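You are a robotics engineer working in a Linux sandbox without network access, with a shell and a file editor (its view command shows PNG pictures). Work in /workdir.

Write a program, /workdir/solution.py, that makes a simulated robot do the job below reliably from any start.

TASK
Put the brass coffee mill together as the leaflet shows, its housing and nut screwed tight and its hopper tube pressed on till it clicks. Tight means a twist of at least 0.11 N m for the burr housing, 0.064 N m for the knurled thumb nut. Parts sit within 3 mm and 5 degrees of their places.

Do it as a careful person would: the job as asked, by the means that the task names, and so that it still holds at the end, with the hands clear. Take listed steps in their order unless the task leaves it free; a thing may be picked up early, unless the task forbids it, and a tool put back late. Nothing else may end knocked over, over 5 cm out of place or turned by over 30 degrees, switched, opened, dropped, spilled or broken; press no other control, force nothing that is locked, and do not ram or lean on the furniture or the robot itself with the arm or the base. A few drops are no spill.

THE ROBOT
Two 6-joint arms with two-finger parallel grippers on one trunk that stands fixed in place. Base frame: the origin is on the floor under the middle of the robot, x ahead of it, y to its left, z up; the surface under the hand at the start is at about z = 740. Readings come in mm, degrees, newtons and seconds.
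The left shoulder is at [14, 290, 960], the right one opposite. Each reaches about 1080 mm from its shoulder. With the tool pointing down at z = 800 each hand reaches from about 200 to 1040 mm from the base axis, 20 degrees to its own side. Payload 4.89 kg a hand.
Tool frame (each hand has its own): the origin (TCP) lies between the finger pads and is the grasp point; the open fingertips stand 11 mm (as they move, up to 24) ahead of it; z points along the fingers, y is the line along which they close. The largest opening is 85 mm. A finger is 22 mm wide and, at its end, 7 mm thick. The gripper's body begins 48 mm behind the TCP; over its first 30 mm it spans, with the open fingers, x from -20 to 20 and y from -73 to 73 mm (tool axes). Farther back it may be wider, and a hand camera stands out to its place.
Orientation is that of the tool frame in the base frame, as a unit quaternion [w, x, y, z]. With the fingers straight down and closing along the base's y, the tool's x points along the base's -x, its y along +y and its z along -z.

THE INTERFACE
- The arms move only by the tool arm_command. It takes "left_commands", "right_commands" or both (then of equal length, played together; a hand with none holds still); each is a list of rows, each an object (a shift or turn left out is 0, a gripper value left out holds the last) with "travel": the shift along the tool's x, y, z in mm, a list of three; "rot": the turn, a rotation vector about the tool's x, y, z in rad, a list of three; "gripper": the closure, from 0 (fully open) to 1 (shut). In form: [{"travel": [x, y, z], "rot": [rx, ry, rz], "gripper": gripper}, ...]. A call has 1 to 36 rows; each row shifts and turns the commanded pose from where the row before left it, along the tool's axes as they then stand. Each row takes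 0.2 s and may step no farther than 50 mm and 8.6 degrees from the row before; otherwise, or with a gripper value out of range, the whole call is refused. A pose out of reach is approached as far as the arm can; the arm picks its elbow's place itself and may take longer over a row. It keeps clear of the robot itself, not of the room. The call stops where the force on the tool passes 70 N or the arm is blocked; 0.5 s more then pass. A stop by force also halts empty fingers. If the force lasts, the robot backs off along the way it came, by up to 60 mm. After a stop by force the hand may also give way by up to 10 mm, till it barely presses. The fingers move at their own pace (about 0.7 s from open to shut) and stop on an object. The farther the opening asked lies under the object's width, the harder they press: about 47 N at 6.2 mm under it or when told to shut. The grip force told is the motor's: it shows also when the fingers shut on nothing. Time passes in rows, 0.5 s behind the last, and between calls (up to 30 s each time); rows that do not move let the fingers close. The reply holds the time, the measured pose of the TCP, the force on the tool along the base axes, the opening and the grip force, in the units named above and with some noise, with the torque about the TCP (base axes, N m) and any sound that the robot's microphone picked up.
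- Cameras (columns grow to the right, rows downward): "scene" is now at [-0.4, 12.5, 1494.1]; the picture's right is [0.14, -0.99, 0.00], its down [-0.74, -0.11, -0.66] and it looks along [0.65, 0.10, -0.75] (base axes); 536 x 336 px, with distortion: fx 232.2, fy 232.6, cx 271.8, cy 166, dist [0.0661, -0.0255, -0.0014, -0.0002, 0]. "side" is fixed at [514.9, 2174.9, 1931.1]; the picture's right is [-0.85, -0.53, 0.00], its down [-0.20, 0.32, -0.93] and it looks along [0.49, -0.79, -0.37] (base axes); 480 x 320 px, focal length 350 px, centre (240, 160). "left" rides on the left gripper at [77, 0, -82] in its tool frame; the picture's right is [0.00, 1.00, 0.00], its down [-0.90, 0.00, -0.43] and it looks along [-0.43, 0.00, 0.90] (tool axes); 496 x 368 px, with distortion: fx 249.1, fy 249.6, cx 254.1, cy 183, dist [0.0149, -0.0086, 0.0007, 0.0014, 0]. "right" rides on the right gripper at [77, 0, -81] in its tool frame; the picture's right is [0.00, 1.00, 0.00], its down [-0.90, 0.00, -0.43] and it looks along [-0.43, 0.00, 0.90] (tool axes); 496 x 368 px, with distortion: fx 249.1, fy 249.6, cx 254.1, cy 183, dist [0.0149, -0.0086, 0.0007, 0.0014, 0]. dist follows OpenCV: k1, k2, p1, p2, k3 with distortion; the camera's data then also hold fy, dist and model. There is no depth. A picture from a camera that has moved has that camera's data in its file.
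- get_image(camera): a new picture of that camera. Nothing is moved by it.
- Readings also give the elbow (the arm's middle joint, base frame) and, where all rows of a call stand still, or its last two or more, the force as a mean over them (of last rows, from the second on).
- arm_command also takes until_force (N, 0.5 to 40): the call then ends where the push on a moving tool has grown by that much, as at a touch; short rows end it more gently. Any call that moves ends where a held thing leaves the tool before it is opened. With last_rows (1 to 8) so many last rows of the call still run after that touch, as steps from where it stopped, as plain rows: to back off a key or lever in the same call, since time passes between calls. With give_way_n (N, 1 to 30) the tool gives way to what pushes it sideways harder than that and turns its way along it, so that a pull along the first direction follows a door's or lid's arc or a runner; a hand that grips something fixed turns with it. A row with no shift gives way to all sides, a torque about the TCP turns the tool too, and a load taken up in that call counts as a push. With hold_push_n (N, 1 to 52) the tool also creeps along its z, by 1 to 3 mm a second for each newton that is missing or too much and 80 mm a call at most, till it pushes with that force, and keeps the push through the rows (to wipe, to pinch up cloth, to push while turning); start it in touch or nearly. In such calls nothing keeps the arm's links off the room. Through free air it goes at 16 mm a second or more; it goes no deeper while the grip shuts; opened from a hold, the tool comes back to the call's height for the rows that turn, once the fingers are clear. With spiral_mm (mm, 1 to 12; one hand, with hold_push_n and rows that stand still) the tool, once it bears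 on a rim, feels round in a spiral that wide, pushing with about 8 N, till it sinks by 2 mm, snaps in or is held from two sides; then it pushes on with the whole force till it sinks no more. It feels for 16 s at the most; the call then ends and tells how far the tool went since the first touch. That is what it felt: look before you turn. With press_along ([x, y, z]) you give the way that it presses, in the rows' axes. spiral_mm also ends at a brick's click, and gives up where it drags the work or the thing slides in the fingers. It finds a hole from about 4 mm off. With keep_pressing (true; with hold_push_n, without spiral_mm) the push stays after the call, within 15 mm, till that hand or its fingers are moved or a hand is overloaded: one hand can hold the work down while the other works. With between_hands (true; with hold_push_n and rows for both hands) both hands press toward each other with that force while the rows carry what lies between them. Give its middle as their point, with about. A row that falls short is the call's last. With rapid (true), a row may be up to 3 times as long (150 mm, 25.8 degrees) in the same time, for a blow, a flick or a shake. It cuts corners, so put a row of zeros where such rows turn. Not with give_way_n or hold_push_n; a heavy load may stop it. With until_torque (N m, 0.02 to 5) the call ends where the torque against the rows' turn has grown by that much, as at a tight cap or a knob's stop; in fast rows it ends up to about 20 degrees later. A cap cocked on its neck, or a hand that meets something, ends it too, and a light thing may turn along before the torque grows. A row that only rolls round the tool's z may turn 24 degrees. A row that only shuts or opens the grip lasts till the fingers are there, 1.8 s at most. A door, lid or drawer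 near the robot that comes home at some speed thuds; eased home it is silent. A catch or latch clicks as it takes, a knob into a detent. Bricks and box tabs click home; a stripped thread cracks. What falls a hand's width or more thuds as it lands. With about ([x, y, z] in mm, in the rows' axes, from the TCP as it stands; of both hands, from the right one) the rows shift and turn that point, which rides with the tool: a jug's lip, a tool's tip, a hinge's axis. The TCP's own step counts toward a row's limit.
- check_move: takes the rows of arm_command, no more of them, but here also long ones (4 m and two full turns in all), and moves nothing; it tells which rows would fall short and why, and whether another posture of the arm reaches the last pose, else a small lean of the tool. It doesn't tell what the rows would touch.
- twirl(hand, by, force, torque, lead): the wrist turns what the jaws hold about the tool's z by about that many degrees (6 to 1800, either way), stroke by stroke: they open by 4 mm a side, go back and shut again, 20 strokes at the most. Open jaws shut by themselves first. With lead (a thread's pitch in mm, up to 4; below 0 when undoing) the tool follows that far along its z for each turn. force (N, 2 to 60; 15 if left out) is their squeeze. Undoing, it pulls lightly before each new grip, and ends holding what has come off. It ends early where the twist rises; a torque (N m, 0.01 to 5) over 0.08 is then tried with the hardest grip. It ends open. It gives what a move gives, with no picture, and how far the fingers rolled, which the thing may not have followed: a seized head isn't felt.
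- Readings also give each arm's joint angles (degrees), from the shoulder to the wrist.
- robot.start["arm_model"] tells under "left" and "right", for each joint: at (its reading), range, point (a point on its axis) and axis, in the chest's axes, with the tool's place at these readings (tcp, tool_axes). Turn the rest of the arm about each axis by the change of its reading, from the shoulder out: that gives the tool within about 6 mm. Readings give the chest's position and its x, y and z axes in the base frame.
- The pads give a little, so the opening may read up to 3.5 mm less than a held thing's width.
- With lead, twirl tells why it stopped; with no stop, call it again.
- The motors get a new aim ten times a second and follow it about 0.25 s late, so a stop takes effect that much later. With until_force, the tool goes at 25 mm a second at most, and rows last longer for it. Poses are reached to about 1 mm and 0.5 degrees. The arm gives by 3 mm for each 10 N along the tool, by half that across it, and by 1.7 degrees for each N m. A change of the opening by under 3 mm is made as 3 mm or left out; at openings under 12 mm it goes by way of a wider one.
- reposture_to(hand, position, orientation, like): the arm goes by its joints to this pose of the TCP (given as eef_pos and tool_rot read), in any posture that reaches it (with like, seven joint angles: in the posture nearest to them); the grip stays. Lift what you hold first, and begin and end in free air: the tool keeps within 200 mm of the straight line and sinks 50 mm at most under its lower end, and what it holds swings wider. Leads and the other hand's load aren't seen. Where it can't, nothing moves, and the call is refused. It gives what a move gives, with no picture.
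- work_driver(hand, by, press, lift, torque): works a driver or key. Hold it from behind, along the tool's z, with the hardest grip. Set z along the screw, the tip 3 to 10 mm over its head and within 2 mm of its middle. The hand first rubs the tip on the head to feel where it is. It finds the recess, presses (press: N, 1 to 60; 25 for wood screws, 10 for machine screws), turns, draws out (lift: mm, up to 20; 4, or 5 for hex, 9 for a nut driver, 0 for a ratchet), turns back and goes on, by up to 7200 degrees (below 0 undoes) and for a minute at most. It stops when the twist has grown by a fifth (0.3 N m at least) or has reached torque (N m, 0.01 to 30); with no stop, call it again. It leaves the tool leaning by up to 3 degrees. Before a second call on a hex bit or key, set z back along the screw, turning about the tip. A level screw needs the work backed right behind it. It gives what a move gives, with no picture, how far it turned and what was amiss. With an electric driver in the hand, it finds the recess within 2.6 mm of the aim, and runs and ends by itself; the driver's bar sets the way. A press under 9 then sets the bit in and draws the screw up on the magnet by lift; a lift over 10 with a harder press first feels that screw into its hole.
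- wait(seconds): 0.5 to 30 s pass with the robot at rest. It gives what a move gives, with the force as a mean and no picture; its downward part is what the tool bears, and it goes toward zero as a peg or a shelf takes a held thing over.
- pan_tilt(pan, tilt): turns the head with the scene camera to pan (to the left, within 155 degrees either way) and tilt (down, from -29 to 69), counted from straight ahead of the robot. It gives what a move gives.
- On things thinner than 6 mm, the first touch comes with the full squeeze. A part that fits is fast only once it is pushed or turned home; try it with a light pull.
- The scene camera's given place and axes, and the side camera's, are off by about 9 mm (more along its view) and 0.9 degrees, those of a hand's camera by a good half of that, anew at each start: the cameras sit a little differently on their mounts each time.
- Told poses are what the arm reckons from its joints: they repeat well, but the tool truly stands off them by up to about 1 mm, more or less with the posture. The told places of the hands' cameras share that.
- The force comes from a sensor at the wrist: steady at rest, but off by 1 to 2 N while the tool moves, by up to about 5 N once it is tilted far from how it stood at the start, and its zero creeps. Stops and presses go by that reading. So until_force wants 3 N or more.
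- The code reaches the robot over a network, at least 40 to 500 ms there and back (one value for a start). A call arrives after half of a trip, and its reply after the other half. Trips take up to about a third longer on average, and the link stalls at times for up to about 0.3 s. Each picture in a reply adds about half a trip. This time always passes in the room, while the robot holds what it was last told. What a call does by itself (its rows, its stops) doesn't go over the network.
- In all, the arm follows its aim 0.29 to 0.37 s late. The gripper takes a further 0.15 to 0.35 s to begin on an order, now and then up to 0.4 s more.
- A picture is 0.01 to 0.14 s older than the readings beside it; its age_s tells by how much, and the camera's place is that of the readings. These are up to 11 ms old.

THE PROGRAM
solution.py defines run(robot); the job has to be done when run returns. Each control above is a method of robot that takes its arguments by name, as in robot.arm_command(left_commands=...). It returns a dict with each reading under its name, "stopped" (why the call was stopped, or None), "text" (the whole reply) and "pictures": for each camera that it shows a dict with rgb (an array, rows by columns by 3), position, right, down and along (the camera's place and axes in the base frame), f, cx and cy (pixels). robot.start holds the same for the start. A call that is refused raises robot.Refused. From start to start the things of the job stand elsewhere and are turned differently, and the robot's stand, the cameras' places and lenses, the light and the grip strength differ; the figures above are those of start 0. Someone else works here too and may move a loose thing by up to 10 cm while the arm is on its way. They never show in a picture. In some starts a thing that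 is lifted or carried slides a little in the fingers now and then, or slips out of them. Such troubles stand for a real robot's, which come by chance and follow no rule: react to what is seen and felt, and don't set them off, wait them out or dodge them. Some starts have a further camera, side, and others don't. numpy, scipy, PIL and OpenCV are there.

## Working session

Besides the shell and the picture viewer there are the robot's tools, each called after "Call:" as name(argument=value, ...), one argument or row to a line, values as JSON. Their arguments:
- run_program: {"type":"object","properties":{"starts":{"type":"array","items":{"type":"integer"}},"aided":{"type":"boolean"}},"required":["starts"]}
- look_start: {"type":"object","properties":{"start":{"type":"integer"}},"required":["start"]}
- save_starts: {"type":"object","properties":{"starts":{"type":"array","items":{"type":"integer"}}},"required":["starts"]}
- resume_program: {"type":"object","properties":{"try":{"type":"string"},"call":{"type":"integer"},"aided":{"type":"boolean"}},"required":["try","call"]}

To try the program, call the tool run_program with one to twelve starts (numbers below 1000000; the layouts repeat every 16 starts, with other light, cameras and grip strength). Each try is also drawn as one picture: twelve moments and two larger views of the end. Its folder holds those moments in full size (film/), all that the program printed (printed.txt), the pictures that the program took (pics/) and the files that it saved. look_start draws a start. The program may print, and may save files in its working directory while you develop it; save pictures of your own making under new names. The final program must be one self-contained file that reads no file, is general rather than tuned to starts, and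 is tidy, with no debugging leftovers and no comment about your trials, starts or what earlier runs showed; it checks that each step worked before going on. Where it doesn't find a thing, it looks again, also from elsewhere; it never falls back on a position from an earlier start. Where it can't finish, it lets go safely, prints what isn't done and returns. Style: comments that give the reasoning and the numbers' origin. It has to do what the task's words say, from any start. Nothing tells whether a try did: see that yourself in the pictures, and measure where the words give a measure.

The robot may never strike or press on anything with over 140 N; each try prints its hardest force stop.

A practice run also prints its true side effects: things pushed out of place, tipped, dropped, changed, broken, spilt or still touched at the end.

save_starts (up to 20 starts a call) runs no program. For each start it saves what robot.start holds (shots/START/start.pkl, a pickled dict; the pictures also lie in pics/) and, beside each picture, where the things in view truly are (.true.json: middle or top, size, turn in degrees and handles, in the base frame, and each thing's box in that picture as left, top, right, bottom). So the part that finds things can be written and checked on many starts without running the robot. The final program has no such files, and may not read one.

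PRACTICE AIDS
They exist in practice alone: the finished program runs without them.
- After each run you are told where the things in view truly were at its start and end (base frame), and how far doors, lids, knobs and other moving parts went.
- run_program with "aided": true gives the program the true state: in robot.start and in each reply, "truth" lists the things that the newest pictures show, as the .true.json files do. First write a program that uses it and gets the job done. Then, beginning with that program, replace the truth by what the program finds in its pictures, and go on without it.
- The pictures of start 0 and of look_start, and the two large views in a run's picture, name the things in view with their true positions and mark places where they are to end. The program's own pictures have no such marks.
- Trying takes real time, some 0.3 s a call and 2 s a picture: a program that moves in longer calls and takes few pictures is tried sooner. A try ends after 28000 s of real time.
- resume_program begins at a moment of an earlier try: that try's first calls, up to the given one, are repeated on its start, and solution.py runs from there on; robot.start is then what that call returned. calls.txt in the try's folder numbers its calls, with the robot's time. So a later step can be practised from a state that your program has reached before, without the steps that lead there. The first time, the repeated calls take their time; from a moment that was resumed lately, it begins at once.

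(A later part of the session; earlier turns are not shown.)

View /tmp/m.png

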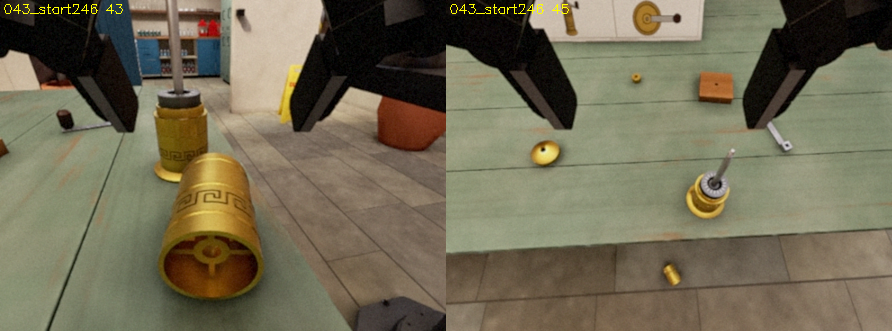

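```bash
cd /workdir && cat dev/falls.py | head -30; python3 dev/falls.py '03[2-79]*' '04[23]*' 2>&1 | sort -k2,2 | cut -c1-150
```

```text
import glob,re,sys
for g in sys.argv[1:]:
  for f in sorted(glob.glob(f'/workdir/runs/{g}/log.txt')):
    L=open(f).read().split('\n')
    for i,l in enumerate(L):
        m=re.match(r'## t=(\d+) Trying again: the (\w+) is not (in|where)',l)
        if m:
            n=m[2]; z=[re.search(r'p=\[(.*?)\]',x)[1].split()[2] for x in L[max(0,i-8):i] if 'left the' in x or 'leaves' in x]
            tr=None; ds=[]
            for x in L[i+1:]:
                if 'reach_for' in x: break
                t=re.search(n+r' \[[^;]*? t\d+',x)
                if x.startswith('v') and t: tr=t[0]
                if x.startswith('   detect '+n): ds.append(re.sub(r'\.\d*','',x.split(n)[1]))
            print(re.sub(' +',' ',f"{f.split('/')[-2]} {m[1]} {m[3]} z={z} {tr or n} {ds[-1:]}"))
039_start223 100 in z=['826.9'] housing [' [745 120 740] tilt [0 0] hd 0']
036_start101 1023 in z=[] crank [591, 14] z738 y78 t90 [' [564 -14 749] tilt [26 86] hd 73']
035_start119 103 in z=['796.9'] housing [587, 276] z740 y79 t0 [' [585 275 739] tilt [0 0] hd -0']
036_start98 105 where z=[] spindle [592, -1] z725 y-133 t99 [' [660 -24 755] tilt [-23 -92] hd -14']
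036_start103 1050 in z=[] lid [' [650 45 761 ] tilt [0 0 ] hd 0']
036_start98 1050 in z=['832.2'] tube [808, 51] z739 y-171 t90 [' [801 88 765] tilt [88 14] hd -80']
036_start107 1054 where z=[] crank [' [ 716 -252 749] tilt [-80 -40] hd -153']
033_start2 106 in z=['828.6'] housing [673, 183] z740 y141 t0 [' [672 183 739] tilt [-0 0] hd -0']
036_start100 1070 in z=[] tube [880, 125] z731 y-83 t90 [' [916 129 765] tilt [ 9 -89] hd 6']
039_start223 1076 in z=['796.2'] crank [' [702 -34 749] tilt [-67 -59] hd 41']
034_start98 1082 in z=['793.7'] crank [809, -90] z740 y-20 t0 [' [774 -78 739] tilt [0 0] hd -18']
034_start102 109 in z=['852.3'] housing [619, -104] z740 y-163 t0 [' [ 618 -103 739] tilt [0 0] hd 0']
042_start234 110 in z=['827.'] housing [' [867 80 739] tilt [0 0] hd 0']
036_start101 1116 in z=[] ring [731, -46] z740 y-52 t0 [' [732 -46 739] tilt [0 0] hd -0']
033_start2 1118 in z=['974.3'] crank [633, -306] z738 y-163 t90 [' [ 665 -285 749] tilt [87 21] hd -165']
036_start98 1121 in z=[] tube [703, -215] z732 y143 t90 [' [ 678 -244 765] tilt [-71 54] hd -127']
034_start98 1122 in z=['979.4'] crank [572, -57] z738 y-32 t90 [' [531 -49 749] tilt [-74 50] hd -34']
037_start202 114 in z=['827.4'] housing [' [835 74 740] tilt [0 0] hd 0']
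039_start223 1140 in z=['793.8'] crank [' [744 11 739] tilt [0 0] hd 134']
036_start103 1147 where z=[] tube [663, 145] z730 y141 t90 [' [639 115 765] tilt [-69 57] hd 50']
036_start104 115 where z=[] spindle [729, -59] z726 y-92 t96 [' [785 -30 755 ] tilt [ 38 -86] hd 24']
036_start96 118 where z=[] spindle [683, -100] z728 y155 t96 [' [711 -39 755] tilt [ 85 -40 ] hd 64']
036_start107 1187 where z=[] crank [' [ 716 -252 749] tilt [-80 -40] hd -153']
034_start99 1194 in z=[] nut []
036_start100 121 where z=[] spindle [726, -169] z725 y113 t96 [' [ 780 -129 755] tilt [ 56 -76] hd 36']
036_start103 1216 in z=[] tube [576, -54] z736 y-155 t90 [' [560 -19 765] tilt [81 37] hd 114']
043_start245 123 in z=['852.4'] housing [' [888 27 740] tilt [0 0] hd 0']
036_start101 1240 in z=[] tube [786, 66] z740 y-8 t90 [' [780 28 765] tilt [-89 12] hd -98']
034_start109 1250 in z=['986.5'] lid [587, 109] z740 y119 t0 [' [588 109 740] tilt [0 0] hd -0']
036_start107 1271 in z=[] crank [' [ 716 -252 749] tilt [-80 -40] hd -153']
034_start107 131 in z=['796.7'] housing [742, 140] z740 y29 t0 [' [741 141 739] tilt [0 0] hd 0']
039_start217 131 in z=['797.3'] housing [' [678 541 739] tilt [0 0] hd 0']
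036_start101 132 where z=[] spindle [673, 157] z725 y156 t96 [' [698 218 755] tilt [ 87 -36] hd 67']
034_start109 1328 in z=['979.2'] crank [739, -239] z740 y-113 t0 [' [ 752 -207 740] tilt [0 0] hd -111']
043_start244 133 in z=['797.3'] housing [' [725 -28 739] tilt [0 0] hd 0']
036_start107 1350 in z=[] crank [' [ 716 -252 749] tilt [-80 -40] hd -153']
036_start109 136 in z=['844.6'] spindle [768, -156] z725 y180 t96 [' [ 744 -227 755] tilt [-89 31] hd -109']
034_start98 1374 in z=[] nut [714, -8] z759 y131 t180 []
033_start9 139 in z=['851.7'] housing [624, 534] z740 y-92 t0 [' [623 534 739] tilt [-0 0] hd -0']
036_start107 1431 in z=[] crank [' [ 716 -252 749] tilt [-80 -40] hd -153']
033_start2 145 in z=['826.4'] housing [667, 186] z740 y151 t0 [' [667 186 739] tilt [-0 -0] hd 0']
036_start98 145 where z=[] spindle [578, 37] z727 y-42 t96 [' [644 44 755] tilt [ 8 -94] hd 5']
037_start202 146 where z=[] housing [' [799 6 740] tilt [0 0] hd 0']
034_start109 1492 in z=['854.9'] nut [736, 150] z740 y-107 t0 [' [736 150 739] tilt [0 0] hd 0']
036_start107 1523 in z=[] crank [' [ 716 -252 749] tilt [-80 -40] hd -153']
036_start100 157 in z=['794.2'] spindle [707, -125] z726 y175 t96 [' [741 -66 755] tilt [ 81 -48] hd 59']
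036_start107 1603 in z=['779.3'] crank [' [ 716 -252 749] tilt [-80 -40] hd -153']
043_start238 161 in z=['796.8'] housing [' [676 104 739] tilt [0 0] hd 0']
036_start107 1758 in z=[] ring [621, -17] z732 y-95 t90 [' [608 -14 759] tilt [ 3 89] hd -2']
036_start103 176 where z=[] spindle [729, -143] z727 y103 t96 [' [ 794 -129 755] tilt [ 19 -92] hd 11']
036_start107 1898 in z=[] tube []
036_start109 193 in z=[] crank [849, -128] z721 y-61 t164 [' [843 -97 749] tilt [ 52 -73] hd -54']
032_start13 204 where z=[] ring [506, -31] z740 y-105 t0 [' [506 -30 739] tilt [-0 -0] hd 0']
036_start103 209 in z=['800.8'] spindle [766, -117] z725 y-61 t96 [' [ 833 -110 755] tilt [ 11 -94] hd 6']
036_start107 210 in z=[] crank [639, -152] z740 y-52 t0 [' [ 616 -120 740 ] tilt [0 0] hd -54']
036_start101 224 in z=[] crank [714, 92] z738 y-4 t90 [' [679 78 749] tilt [-89 2] hd -1']
036_start109 228 in z=[] crank [850, -127] z721 y-63 t164 [' [832 -92 740] tilt [0 0] hd -66']
033_start12 241 where z=[] ring [556, -255] z740 y-135 t0 [' [ 555 -256 739] tilt [-0 0] hd -0']
032_start0 245 in z=['802.7'] ring [611, 145] z740 y-89 t0 [' [609 145 739] tilt [-0 -0] hd 0']
036_start96 252 in z=[] crank [688, -244] z740 y-55 t0 [' [ 666 -212 740] tilt [0 0] hd -54']
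039_start223 252 in z=[] spindle [' [608 46 755] tilt [89 30] hd 108']
034_start103 254 in z=['826.7'] ring [660, -98] z740 y-180 t0 [' [660 -98 739] tilt [0 0] hd -0']
036_start104 254 in z=[] crank [732, -210] z740 y-124 t0 [' [ 750 -180 739] tilt [0 0] hd -124']
034_start105 256 in z=['917.4'] spindle [572, 5] z726 y-29 t96 [' [604 63 755] tilt [ 82 -47] hd 59']
036_start98 264 in z=[] crank [810, -89] z740 y-20 t0 [' [774 -75 740] tilt [0 0] hd -19']
036_start103 270 in z=['798.4'] spindle [827, -297] z727 y-110 t96 [' [ 861 -354 755] tilt [-82 -46] hd -60']
033_start4 280 in z=['971.8'] ring [527, -144] z740 y170 t0 [' [ 527 -144 739] tilt [0 0] hd -0']
034_start96 280 where z=[] ring [658, 226] z740 y-85 t0 [' [659 226 739] tilt [0 0] hd 0']
034_start107 287 in z=['898.5'] spindle [785, -215] z726 y180 t96 [' [ 755 -155 755] tilt [84 42] hd 116']
034_start103 290 in z=['825.7'] ring [' [ 624 -157 763] tilt [0 0 ] hd 0']
036_start100 292 in z=[] crank [' [ 883 -372 749] tilt [ -2 -89] hd 88']
043_start247 293 in z=['795.3'] ring [' [ 708 -241 739 ] tilt [0 0] hd -0']
042_start233 297 in z=['795.8'] ring [' [620 81 739] tilt [0 0] hd 0']
036_start109 298 in z=[] ring [787, -126] z740 y127 t0 [' [ 794 -133 740] tilt [0 0] hd 0']
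034_start102 300 in z=['897.1'] spindle [783, -163] z726 y81 t96 [' [ 844 -143 755] tilt [ 30 -90] hd 18']
035_start127 305 where z=[] tube [755, 419] z733 y-44 t90 [' [728 391 765] tilt [-64 62] hd 46']
035_start113 307 in z=['837.8'] ring [672, -54] z740 y78 t0 [' [674 -53 739] tilt [0 0] hd 0']
036_start100 325 in z=[] crank [' [ 878 -307 749] tilt [-22 87] hd -75']
035_start128 326 in z=[] tube [594, 95] z735 y10 t90 [' [599 58 765] tilt [-88 -15] hd -80']
042_start234 327 where z=[] ring [' [744 174 739] tilt [0 0] hd -0']
032_start10 330 where z=[] tube []
036_start101 332 in z=[] crank [718, 73] z738 y-38 t90 [' [680 86 749] tilt [-68 58 ] hd -40']
034_start103 340 where z=[] ring [734, 38] z735 y158 t88 [' [738 49 759] tilt [ 84 -32 ] hd -111']
034_start96 344 in z=['825.9'] ring [657, 227] z740 y-80 t0 [' [658 227 739] tilt [0 0] hd -0']
036_start96 347 in z=[] housing [794, -101] z759 y-83 t0 [' [ 794 -100 758] tilt [0 0] hd -0']
036_start103 356 in z=[] crank [680, -4] z740 y-176 t0 [' [714 -1 739] tilt [0 0] hd -175']
036_start100 359 in z=[] crank [' [ 872 -312 749] tilt [-32 84] hd -69']
032_start10 361 where z=[] tube []
032_start7 362 where z=[] lid [535, 160] z740 y90 t0 [' [534 159 739] tilt [0 0] hd -0']
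034_start105 362 in z=['827.1'] ring [660, 114] z735 y-161 t88 [' [663 101 759 ] tilt [-85 -29] hd 109']
034_start103 368 where z=[] ring [734, 38] z735 y158 t88 [' [731 26 759] tilt [-87 20] hd 76']
036_start101 369 where z=[] lid [581, 245] z740 y-170 t0 [' [582 245 739] tilt [0 0] hd 0']
033_start15 376 in z=['823.1'] tube [627, 271] z732 y-70 t90 [' [592 256 765 ] tilt [-34 83] hd 22']
034_start104 377 in z=['795.8'] ring [529, -56] z740 y120 t0 [' [530 -56 739] tilt [0 0] hd -0']
043_start244 377 in z=['795.9'] ring [' [ 607 -183 739] tilt [0 0] hd -0']
042_start224 380 in z=[] tube [' [591 61 765] tilt [-89 -12] hd -82']
034_start100 383 in z=['851.1'] ring [' [721 -24 763] tilt [ 0 -0 ] hd -0']
034_start99 384 where z=[] tube [873, 308] z733 y167 t90 [' [863 271 765] tilt [-87 21] hd 76']
037_start204 386 where z=[] tube [' [767 82 765] tilt [89 -9] hd 84']
036_start107 388 in z=[] lid [957, -187] z740 y-64 t180 [' [ 956 -187 760] tilt [0 0 ] hd 0']
042_start228 390 in z=['1020.6'] tube [' [ 826 -115 765] tilt [-23 -86] hd -15']
036_start100 392 in z=[] crank [' [ 872 -313 749] tilt [-31 84] hd -69']
036_start104 392 in z=[] housing [742, -6] z733 y-41 t90 [' [751 5 765] tilt [ 67 -59] hd -131']
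032_start10 393 where z=[] tube []
034_start109 394 in z=['820.7'] tube [632, 48] z740 y94 t0 [' [632 48 739] tilt [0 0] hd -0']
035_start113 398 in z=['800.4'] tube [721, 231] z730 y45 t90 [' [748 204 765] tilt [-63 -63] hd -44']
036_start109 407 in z=[] housing [542, 108] z740 y131 t180 [' [664 -4 740 ] tilt [0 0] hd 0']
032_start4 408 where z=[] spindle [613, -51] z732 y4 t82 []
036_start98 408 in z=[] ring [' [692 83 763] tilt [0 0 ] hd 0']
039_start217 408 in z=['824.9'] tube [' [660 348 765] tilt [ 70 -55] hd 52']
036_start103 412 in z=['834.6'] lid [584, 123] z740 y84 t0 [' [584 122 740] tilt [0 0] hd 0']
043_start238 417 where z=[] ring [' [ 683 -162 739] tilt [0 0] hd 0']
043_start239 418 where z=[] lid [' [740 452 739] tilt [0 0] hd -0']
033_start10 420 in z=['820.6'] lid [829, 213] z740 y168 t0 [' [827 212 739] tilt [0 0] hd -0']
043_start242 420 in z=['791.7'] lid [' [611 450 739] tilt [0 0] hd -0']
034_start101 421 in z=['909.9'] spindle [498, -41] z723 y59 t97 [' [553 -73 755] tilt [-50 -80] hd -31']
032_start10 425 where z=[] tube []
035_start119 425 where z=[] tube [654, 72] z732 y147 t90 [' [633 41 765] tilt [-75 49] hd -123']
036_start100 425 in z=[] crank [' [ 880 -292 749] tilt [-15 88] hd -80']
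042_start234 425 in z=['820.3'] tube [' [642 275 765] tilt [89 -8] hd -95']
034_start105 426 in z=[] ring [610, 127] z735 y121 t88 [' [597 120 759] tilt [-43 78] hd 29']
036_start96 427 in z=[] lid [592, -180] z740 y-147 t0 [' [ 592 -180 739] tilt [0 0] hd -0']
042_start229 431 in z=['821.4'] lid [' [561 164 739] tilt [0 0] hd 0']
036_start101 434 in z=[] lid [' [725 -42 761] tilt [ 0 -0 ] hd -0']
037_start201 442 in z=['791.3'] lid [' [555 251 739] tilt [0 0] hd 0']
032_start4 445 in z=[] spindle [613, -51] z732 y4 t82 []
034_start102 445 where z=[] tube []
036_start107 448 where z=[] lid [658, 60] z740 y96 t180 [' [657 60 761] tilt [0 0 ] hd 0']
034_start101 449 where z=[] spindle [498, -41] z723 y59 t97 [' [552 -73 755] tilt [-50 -80] hd -31']
034_start96 452 in z=['799.1'] tube [590, 82] z740 y178 t90 [' [589 44 765] tilt [-89 3] hd -92']
032_start10 456 where z=[] tube []
043_start246 457 in z=['820.8'] tube []
035_start121 458 where z=[] crank [710, 253] z740 y21 t0 [' [680 237 739] tilt [0 0] hd 24']
042_start225 458 where z=[] lid [' [726 -20 739 ] tilt [0 0] hd -0']
039_start223 467 where z=[] spindle [' [613 165 755] tilt [93 17] hd 100']
035_start119 468 in z=['820.4'] tube [637, 56] z730 y138 t90 [' [610 28 765] tilt [-66 61] hd -132']
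036_start103 470 in z=[] lid [566, -22] z740 y92 t180 [' [566 -21 761] tilt [ 0 -0 ] hd -0']
039_start217 473 in z=['885.'] tube [' [601 70 739] tilt [0 0] hd 0']
036_start109 474 in z=[] housing [542, 108] z740 y131 t180 [' [664 -4 740 ] tilt [0 0] hd 0']
036_start101 476 where z=[] lid [619, -11] z740 y146 t180 [' [618 -10 760] tilt [0 0 ] hd 0']
034_start101 477 where z=[] spindle [498, -41] z723 y59 t97 [' [553 -73 755] tilt [-50 -80] hd -31']
036_start100 478 in z=[] ring [' [ 737 -270 764 ] tilt [ 0 -0 ] hd -0']
033_start3 482 where z=['951.6'] crank [708, -166] z738 y36 t90 [' [ 676 -180 740] tilt [0 0] hd 34']
032_start10 488 where z=[] tube []
042_start234 488 in z=['820.9'] tube [' [626 308 765] tilt [89 11] hd -82']
033_start6 494 in z=['792.'] lid [755, 216] z740 y136 t0 [' [755 215 739] tilt [0 0] hd -0']
042_start233 495 in z=['791.4'] lid [' [551 255 739] tilt [0 0] hd 0']
033_start9 498 in z=['855.1'] tube [683, 74] z737 y51 t90 []
034_start101 503 where z=[] spindle [498, -41] z723 y59 t97 [' [554 -74 755 ] tilt [-50 -80] hd -32']
036_start107 504 where z=[] lid [658, 60] z740 y-27 t180 [' [657 59 761] tilt [0 0 ] hd 0']
036_start98 505 in z=['833.4'] ring [' [644 45 763] tilt [ 0 -0 ] hd -0']
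036_start103 512 in z=['793.1'] lid [632, 72] z740 y5 t180 [' [632 71 760] tilt [0 0 ] hd 0']
035_start126 516 in z=['793.5'] crank [921, -214] z740 y65 t0 [' [ 905 -245 740] tilt [0 0] hd 64']
034_start99 518 in z=['792.3'] lid [685, 88] z740 y-138 t0 [' [685 88 739] tilt [0 0] hd 0']
034_start102 520 where z=[] tube []
036_start96 520 in z=[] crank [573, -23] z738 y-28 t90 [' [532 -19 749] tilt [-80 39] hd -26']
037_start205 520 in z=['802.1'] crank [' [605 -63 739] tilt [0 0] hd -46']
033_start3 525 where z=[] crank [708, -166] z738 y36 t90 [' [ 671 -172 749 ] tilt [74 51] hd 34']
036_start101 525 where z=[] lid [' [624 -13 760] tilt [0 0 ] hd 0']
034_start97 529 where z=[] spindle [591, -84] z725 y62 t96 [' [657 -84 755] tilt [ -2 -94] hd -1']
034_start101 531 where z=[] spindle [498, -41] z723 y59 t97 [' [554 -74 755] tilt [-50 -80] hd -32']
035_start128 541 in z=['792.7'] crank [686, -239] z740 y-55 t0 [' [ 663 -208 740] tilt [0 0] hd -55']
043_start241 544 in z=['918.1'] crank [' [654 -28 749] tilt [ -0 -90 ] hd -90']
037_start211 55 where z=[] cup [' [ 878 -111 740] tilt [0 0] hd -0']
039_start216 55 where z=[] housing [' [772 411 740] tilt [0 0] hd -0']
036_start109 550 in z=[] housing [542, 108] z740 y131 t180 []
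034_start103 554 in z=['885.5'] tube [619, 77] z740 y162 t0 [' [618 75 740] tilt [0 0] hd 0']
036_start103 556 where z=[] lid [661, 24] z740 y114 t180 [' [661 24 761] tilt [0 0 ] hd 0']
036_start107 558 where z=[] lid [661, 67] z740 y-160 t180 [' [659 67 761] tilt [0 0 ] hd 0']
037_start203 558 where z=[] nut [' [778 116 739] tilt [0 0] hd 0']
034_start101 559 where z=[] spindle [498, -41] z723 y59 t97 [' [552 -72 755] tilt [-50 -80] hd -31']
039_start217 56 where z=[] cup [' [575 248 740] tilt [0 0] hd 0']
042_start226 56 where z=[] cup [' [ 762 -163 739] tilt [0 0] hd -0']
043_start237 56 where z=[] cup [' [864 143 740] tilt [0 0] hd -0']
036_start104 561 in z=[] housing [555, -109] z740 y139 t0 [' [ 554 -110 739] tilt [0 0] hd 0']
043_start242 562 in z=['823.5'] nut [' [665 73 753] tilt [ 0 -0 ] hd -0']
039_start223 565 in z=[] spindle [' [772 216 755] tilt [ 55 -77] hd 35']
035_start128 566 where z=[] crank [597, -234] z740 y-91 t0 [' [ 598 -198 740] tilt [0 0] hd -91']
033_start3 573 in z=['974.'] crank [820, -266] z738 y146 t90 [' [ 858 -271 749] tilt [ 74 -49] hd 146']
036_start101 575 where z=[] lid [627, -18] z740 y129 t180 [' [626 -18 761] tilt [0 0 ] hd 0']
043_start247 58 where z=[] cup [' [826 230 739] tilt [0 0] hd 0']
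033_start4 581 in z=['793.1'] nut [692, -132] z740 y-125 t0 [' [ 690 -133 739] tilt [0 0] hd 0']
036_start100 586 in z=[] lid [698, -250] z739 y49 t19 [' [ 696 -245 739] tilt [0 0] hd -0']
035_start113 587 in z=['793.2'] crank [776, -227] z740 y-54 t0 [' [ 753 -197 740] tilt [0 0] hd -54']
033_start6 593 in z=['795.'] crank [726, -110] z740 y92 t0 [' [ 729 -143 739] tilt [0 0] hd 94']
034_start102 594 where z=[] tube []
035_start123 594 in z=['793.3'] crank [640, -135] z740 y-61 t0 [' [ 621 -103 740] tilt [0 0] hd -60']
034_start105 596 where z=[] tube [616, -337] z-3 y131 t90 []
036_start98 598 in z=[] ring [579, -59] z740 y-156 t180 [' [578 -59 763] tilt [ 0 -0 ] hd -0']
036_start103 602 where z=[] lid [662, 22] z740 y165 t180 [' [661 22 761] tilt [0 0 ] hd 0']
034_start104 604 in z=['871.7'] crank [715, 66] z738 y-36 t90 [' [693 98 749] tilt [ 72 -53] hd -36']
034_start97 606 where z=['890.1'] spindle [733, 95] z723 y-12 t95 [' [726 28 755] tilt [-94 6] hd -94']
036_start101 61 in z=[] spindle [673, 157] z725 y156 t96 [' [698 218 755] tilt [ 87 -36] hd 67']
034_start99 610 in z=['793.2'] crank [827, -198] z740 y-110 t0 [' [ 837 -165 740] tilt [0 0] hd -110']
042_start228 610 in z=['792.9'] nut [' [684 -94 740] tilt [0 0] hd 0']
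039_start223 616 in z=['846.7'] spindle [' [772 216 755] tilt [ 55 -77] hd 35']
035_start113 62 where z=[] cup [795, 331] z740 y176 t0 [' [795 331 739] tilt [0 0] hd -0']
039_start221 62 where z=[] cup [' [774 237 739] tilt [0 0] hd -0']
036_start101 625 where z=[] lid [625, -10] z740 y-68 t180 [' [624 -9 760] tilt [ 0 -0 ] hd -0']
036_start109 626 in z=[] crank [608, -35] z740 y40 t0 [' [582 -57 740] tilt [0 0] hd 41']
034_start100 634 in z=['964.5'] lid [715, 173] z740 y127 t0 [' [715 173 739] tilt [0 0] hd -0']
036_start96 636 in z=[] nut [618, -33] z740 y139 t180 [' [618 -32 740] tilt [0 0] hd 0']
033_start3 640 in z=['792.9'] crank [685, 59] z740 y-110 t0 [' [1259 -486 749] tilt [-73 -52] hd 35']
036_start100 644 in z=[] crank [' [ 875 -356 749] tilt [-29 84 ] hd 109']
035_start113 648 in z=['949.'] crank [730, 44] z738 y-142 t90 [' [749 80 749] tilt [70 56] hd -141']
036_start104 649 where z=[] housing [555, -109] z740 y139 t0 [' [ 554 -110 739] tilt [0 0] hd 0']
034_start104 65 in z=['851.9'] housing [688, 281] z740 y-161 t0 [' [689 280 739] tilt [0 0] hd 0']
034_start109 65 in z=['847.8'] cup [827, 179] z740 y90 t0 [' [827 179 740] tilt [0 0] hd 0']
036_start103 65 in z=[] spindle [729, -143] z727 y103 t96 [' [690 -72 755] tilt [83 46] hd 119']
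035_start128 659 in z=['792.9'] nut [593, -120] z740 y115 t0 [' [ 593 -120 739] tilt [0 0] hd 0']
036_start104 66 in z=[] spindle [670, -34] z759 y-70 t0 [' [667 -32 744] tilt [0 0] hd 62']
036_start98 66 in z=[] spindle [687, -19] z745 y-62 t0 [' [687 -18 744 ] tilt [0 0] hd 79']
034_start105 660 where z=[] tube []
042_start233 662 in z=['934.3'] nut [' [656 88 749] tilt [68 57] hd -49']
034_start107 666 in z=['822.6'] lid [690, -8] z740 y-113 t0 [' [690 -7 740] tilt [0 0] hd -0']
036_start103 667 where z=[] lid [662, 22] z740 y-113 t180 [' [662 21 761] tilt [ 0 -0 ] hd -0']
034_start102 669 where z=[] tube []
036_start107 671 in z=[] lid [' [594 -58 760 ] tilt [0 0 ] hd 0']
032_start30 672 in z=['794.1'] crank [' [ 902 -246 740 ] tilt [0 0] hd 65']
039_start217 674 in z=['793.'] nut [' [554 137 752] tilt [ 0 -0 ] hd -0']
036_start100 678 in z=[] crank [565, -391] z740 y-112 t0 [' [ 580 -357 739] tilt [0 0] hd -113']
036_start101 685 where z=[] lid [' [628 -32 760] tilt [ 0 -0 ] hd -0']
037_start201 69 in z=['817.4'] cup [' [523 159 740] tilt [0 0] hd -0']
036_start96 692 where z=[] nut [622, -36] z740 y-55 t0 [' [622 -35 739] tilt [0 0] hd 0']
034_start103 695 in z=['978.4'] crank [576, -38] z738 y-143 t90 [' [614 -32 749] tilt [-74 -50] hd -145']
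036_start109 70 in z=[] spindle [768, -156] z725 y180 t96 [' [ 744 -227 755] tilt [-89 31] hd -109']
034_start100 71 in z=['847.5'] cup [806, 185] z740 y-6 t0 [' [806 184 740] tilt [0 0] hd -0']
034_start107 71 in z=['801.'] cup [685, 213] z740 y-103 t0 [' [684 213 740] tilt [0 0] hd -0']
042_start234 713 in z=['793.'] crank [' [ 539 -122 740 ] tilt [0 0] hd -64']
039_start217 714 in z=[] nut [' [555 140 749] tilt [89 -9] hd -96']
036_start103 715 in z=['840.1'] ring [627, -204] z740 y-131 t0 [' [ 628 -206 739] tilt [0 0] hd -0']
036_start98 718 in z=['793.6'] crank [567, -30] z740 y42 t0 [' [537 -50 740] tilt [0 0] hd 40']
033_start15 72 in z=['847.6'] cup [797, 173] z740 y-160 t0 [' [797 173 739] tilt [0 0] hd -0']
033_start30 72 in z=['808.2'] cup [724, -1] z740 y101 t0 [' [724 0 740] tilt [0 0] hd -0']
034_start105 723 where z=[] tube [616, -337] z-3 y131 t90 []
036_start107 725 where z=[] lid [657, 57] z740 y86 t180 [' [656 57 761] tilt [0 0 ] hd 0']
034_start100 727 where z=['952.5'] crank [636, 200] z738 y-125 t90 [' [668 222 749] tilt [-51 -73] hd -124']
036_start104 729 in z=[] crank [690, 139] z734 y-43 t104 [' [ 934 -486 739] tilt [0 0] hd 6']
034_start96 732 where z=['952.1'] crank [549, -170] z738 y-167 t90 [' [ 586 -175 749] tilt [-87 -21] hd -166']
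034_start104 734 in z=['934.4'] nut [733, 196] z740 y144 t0 [' [732 196 740] tilt [0 0] hd -0']
035_start119 734 in z=['823.'] nut [670, -26] z759 y20 t0 []
036_start101 737 where z=[] lid [' [632 -33 760] tilt [ 0 -0 ] hd -0']
033_start3 74 where z=[] housing [777, -7] z740 y140 t0 [' [777 -7 740] tilt [-0 -0] hd 0']
033_start9 74 in z=['845.1'] cup [637, 219] z740 y113 t0 [' [636 219 739] tilt [0 0] hd 0']
036_start107 74 in z=[] spindle [861, -256] z724 y172 t96 [' [ 883 -194 755] tilt [ 88 -35] hd 68']
036_start96 74 in z=[] spindle [788, -195] z725 y-7 t99 [' [ 813 -131 755] tilt [ 91 -26] hd 73']
043_start238 745 in z=['793.2'] nut [' [927 160 752] tilt [ 0 -0 ] hd -0']
036_start100 75 in z=[] spindle [756, -272] z722 y-22 t99 [' [ 789 -213 755] tilt [ 82 -46] hd 60']
034_start107 754 in z=['949.9'] crank []
036_start103 756 in z=[] ring [795, -50] z735 y103 t88 [' [785 -50 759] tilt [-12 89] hd 8']
036_start98 760 in z=[] crank [570, -130] z738 y119 t90 [' [ 601 -149 749] tilt [ 46 -77] hd 121']
043_start245 78 in z=['883.6'] housing [' [726 174 739] tilt [0 0] hd -0']
036_start107 783 where z=[] lid [665, 60] z740 y-9 t180 [' [663 60 761] tilt [0 0 ] hd 0']
036_start101 786 where z=[] lid [626, -26] z740 y150 t180 [' [627 -26 760] tilt [ 0 -0 ] hd -0']
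034_start105 788 where z=[] tube [616, -337] z-3 y131 t90 []
043_start238 789 where z=[] nut [' [ 670 -157 740] tilt [0 0] hd 0']
034_start98 790 in z=['832.8'] ring [616, 45] z740 y59 t0 [' [605 42 740 ] tilt [0 0] hd 0']
035_start113 798 in z=['793.3'] nut [738, 92] z740 y-132 t0 [' [738 92 740 ] tilt [0 0] hd 0']
036_start100 799 in z=[] crank [776, -30] z738 y-102 t90 [' [796 0 749] tilt [-26 -86] hd -107']
032_start30 80 where z=[] housing [746, 252] z740 y-79 t0 [' [744 253 740] tilt [0 0] hd -0']
043_start246 80 where z=[] housing [' [836 93 740] tilt [0 0] hd 0']
036_start96 805 in z=[] tube []
036_start109 808 in z=['931.7'] tube [633, -66] z730 y-17 t90 [' [643 -30 765 ] tilt [ 86 -24] hd -105']
036_start98 811 in z=['793.9'] crank [584, -99] z740 y178 t0 [' [619 -99 739 ] tilt [0 0] hd 179']
035_start125 82 where z=[] housing [685, -70] z740 y-43 t0 [' [685 -70 739] tilt [0 0] hd -0']
036_start104 834 in z=[] nut [739, 39] z740 y173 t0 [' [736 37 740 ] tilt [0 0] hd 0']
036_start107 838 where z=[] lid [657, 60] z740 y-152 t180 [' [655 59 761] tilt [0 0 ] hd 0']
043_start244 85 where z=[] housing [' [744 -64 739] tilt [0 0] hd -0']
036_start98 859 in z=['808.5'] crank [633, -106] z740 y163 t0 [' [ 665 -114 740] tilt [0 0] hd 163']
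034_start98 86 where z=[] housing [687, 126] z740 y103 t0 [' [688 126 739] tilt [0 0] hd 0']
036_start103 864 where z=[] crank [716, 52] z740 y-127 t0 [' [739 76 739] tilt [0 0] hd -128']
036_start104 867 in z=['793.'] nut [739, 39] z740 y174 t0 [' [737 40 739] tilt [0 0] hd 0']
037_start205 87 in z=['797.9'] housing [' [749 -42 740] tilt [0 0] hd -0']
034_start96 871 in z=['793.4'] nut [633, -114] z740 y170 t0 [' [ 632 -114 739] tilt [0 0] hd 0']
034_start103 876 in z=['794.3'] crank [704, 49] z738 y-62 t90 [' [702 89 749] tilt [ 38 -81] hd -64']
036_start101 882 in z=[] lid [650, -304] z740 y58 t0 [' [ 650 -305 740 ] tilt [0 0] hd -0']
034_start99 89 in z=['852.6'] housing [' [764 -25 772] tilt [ 0 -0 ] hd -0']
036_start107 895 where z=[] lid [662, 51] z740 y78 t180 [' [662 50 761] tilt [0 0 ] hd 0']
034_start98 900 in z=['820.3'] tube [751, 141] z740 y-119 t90 [' [783 122 765] tilt [-43 -78] hd -29']
034_start103 911 where z=[] crank [704, 49] z738 y-62 t90 [' [698 88 749] tilt [ 44 -78] hd -60']
036_start103 911 in z=[] crank [791, 88] z738 y149 t90 [' [828 84 749] tilt [ 77 -45] hd 149']
036_start100 912 in z=['800.4'] nut [753, -60] z740 y-132 t0 [' [752 -60 740] tilt [0 0] hd -0']
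042_start228 92 in z=['798.3'] housing [' [719 13 739] tilt [0 0] hd 0']
034_start104 93 where z=[] housing [723, 197] z740 y-158 t0 [' [723 195 739] tilt [0 0] hd 0']
036_start98 935 in z=[] lid [517, -50] z740 y-117 t0 [' [517 -49 740] tilt [0 0] hd 0']
033_start15 94 where z=[] cup [745, 139] z740 y-161 t0 [' [745 139 739] tilt [0 0] hd 0']
043_start238 95 in z=['798.1'] housing [' [698 283 739] tilt [0 0] hd -0']
036_start100 954 in z=[] nut [765, -84] z737 y101 t90 [' [770 -83 749] tilt [ 14 -88] hd -170']
034_start105 96 in z=['940.3'] housing [909, 335] z740 y-24 t0 [' [909 335 739] tilt [0 0] hd -0']
037_start203 96 in z=['796.6'] housing [' [816 164 740] tilt [0 0] hd 0']
036_start107 962 in z=[] crank [' [ 716 -252 749] tilt [-80 -40] hd -153']
036_start104 970 in z=[] tube [449, 140] z730 y20 t90 [' [460 104 765] tilt [-84 -29] hd -70']
```

```bash
cd /workdir && ls src dev && wc -l src/* && cat dev/build.sh
```

```text
dev:
build.sh
carry.py
crop.py
d1.py
d2.py
e1.py
e2.py
e3.py
e4.py
e5.py
e6.py
ed.py
f.sh
falls.py
fd.py
fe.py
ft.py
harness.py
kin.py
lg.sh
lib0.py
m1.py
m2.py
m3.py
m4.py
m5.py
mk6.py
mock.py
mont.py
mp.py
nt.py
off.py
pk.py
s2.py
s3.py
sc.py
scen.py
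sec.sh
sits.sh
sp1.py
sp2.py
st.py
state.py
sup.py
sv.py
tm.py
tm2.py
tq.sh
tr.sh
tro.sh
vw.py
when.py
zm.py

src:
p1_base.py
p2_shapes.py
p3_vision.py
p4_arm.py
p5_bench.py
p6_job.py
  124 src/p1_base.py
  159 src/p2_shapes.py
  433 src/p3_vision.py
  226 src/p4_arm.py
  450 src/p5_bench.py
  455 src/p6_job.py
 1847 total
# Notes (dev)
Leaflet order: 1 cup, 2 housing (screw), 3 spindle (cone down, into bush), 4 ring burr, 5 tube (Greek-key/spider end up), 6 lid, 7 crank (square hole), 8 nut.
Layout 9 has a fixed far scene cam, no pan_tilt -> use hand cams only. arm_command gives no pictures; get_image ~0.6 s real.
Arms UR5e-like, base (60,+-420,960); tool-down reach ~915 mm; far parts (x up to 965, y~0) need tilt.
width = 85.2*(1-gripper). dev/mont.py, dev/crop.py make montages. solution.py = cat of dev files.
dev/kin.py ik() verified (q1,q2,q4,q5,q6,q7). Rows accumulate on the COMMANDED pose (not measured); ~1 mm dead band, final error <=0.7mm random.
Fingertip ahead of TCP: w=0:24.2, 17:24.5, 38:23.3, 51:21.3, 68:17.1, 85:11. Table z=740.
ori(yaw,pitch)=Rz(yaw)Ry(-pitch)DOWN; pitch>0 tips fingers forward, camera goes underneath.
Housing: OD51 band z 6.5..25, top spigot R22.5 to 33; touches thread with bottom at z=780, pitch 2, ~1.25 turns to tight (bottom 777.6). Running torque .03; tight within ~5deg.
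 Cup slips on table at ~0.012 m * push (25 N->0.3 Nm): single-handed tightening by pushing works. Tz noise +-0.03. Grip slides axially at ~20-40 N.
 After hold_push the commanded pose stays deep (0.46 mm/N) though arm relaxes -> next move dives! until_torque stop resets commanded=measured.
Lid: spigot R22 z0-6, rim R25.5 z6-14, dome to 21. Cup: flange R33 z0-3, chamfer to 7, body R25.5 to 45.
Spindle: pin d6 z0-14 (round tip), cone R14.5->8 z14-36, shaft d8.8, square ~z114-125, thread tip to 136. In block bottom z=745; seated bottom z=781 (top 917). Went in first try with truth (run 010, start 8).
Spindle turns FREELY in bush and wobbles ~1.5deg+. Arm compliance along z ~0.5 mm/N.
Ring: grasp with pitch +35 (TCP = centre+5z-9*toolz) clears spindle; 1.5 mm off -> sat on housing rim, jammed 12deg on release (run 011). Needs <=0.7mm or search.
 (correction: in 011/012 the fingertips were level with ring bottom and so could hit the housing rim; grip ring higher.) Ring seated z 797..821. Spindle can rest leaning 3deg (run 012).
Tube truth yaw = direction of its TOP (key band) end. Replays (resume) are not exactly identical.
Tube: grasp lying with ori(yaw toward bottom end, +30), upright at pitch -60 (camera on top sees spider). Put hub over (leaning) tip, down till bottom ~824, centre, down; resistance from bottom 804; r['heard']=='snap' at ~25 N; seated 803..878 (run 014). Lying tube's truth yaw is unreliable.
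#!/bin/bash
# build.sh [dev [steps]]
cd /workdir; cat src/p*.py > solution.py
if [ "$1" = dev ]; then echo "STEPS = ${2:-99}; CHAOS = dict(${3})" >> solution.py; cat dev/harness.py >> solution.py; fi
python3 -c "compile(open('solution.py').read(),'s','exec')" && wc -l solution.py
```

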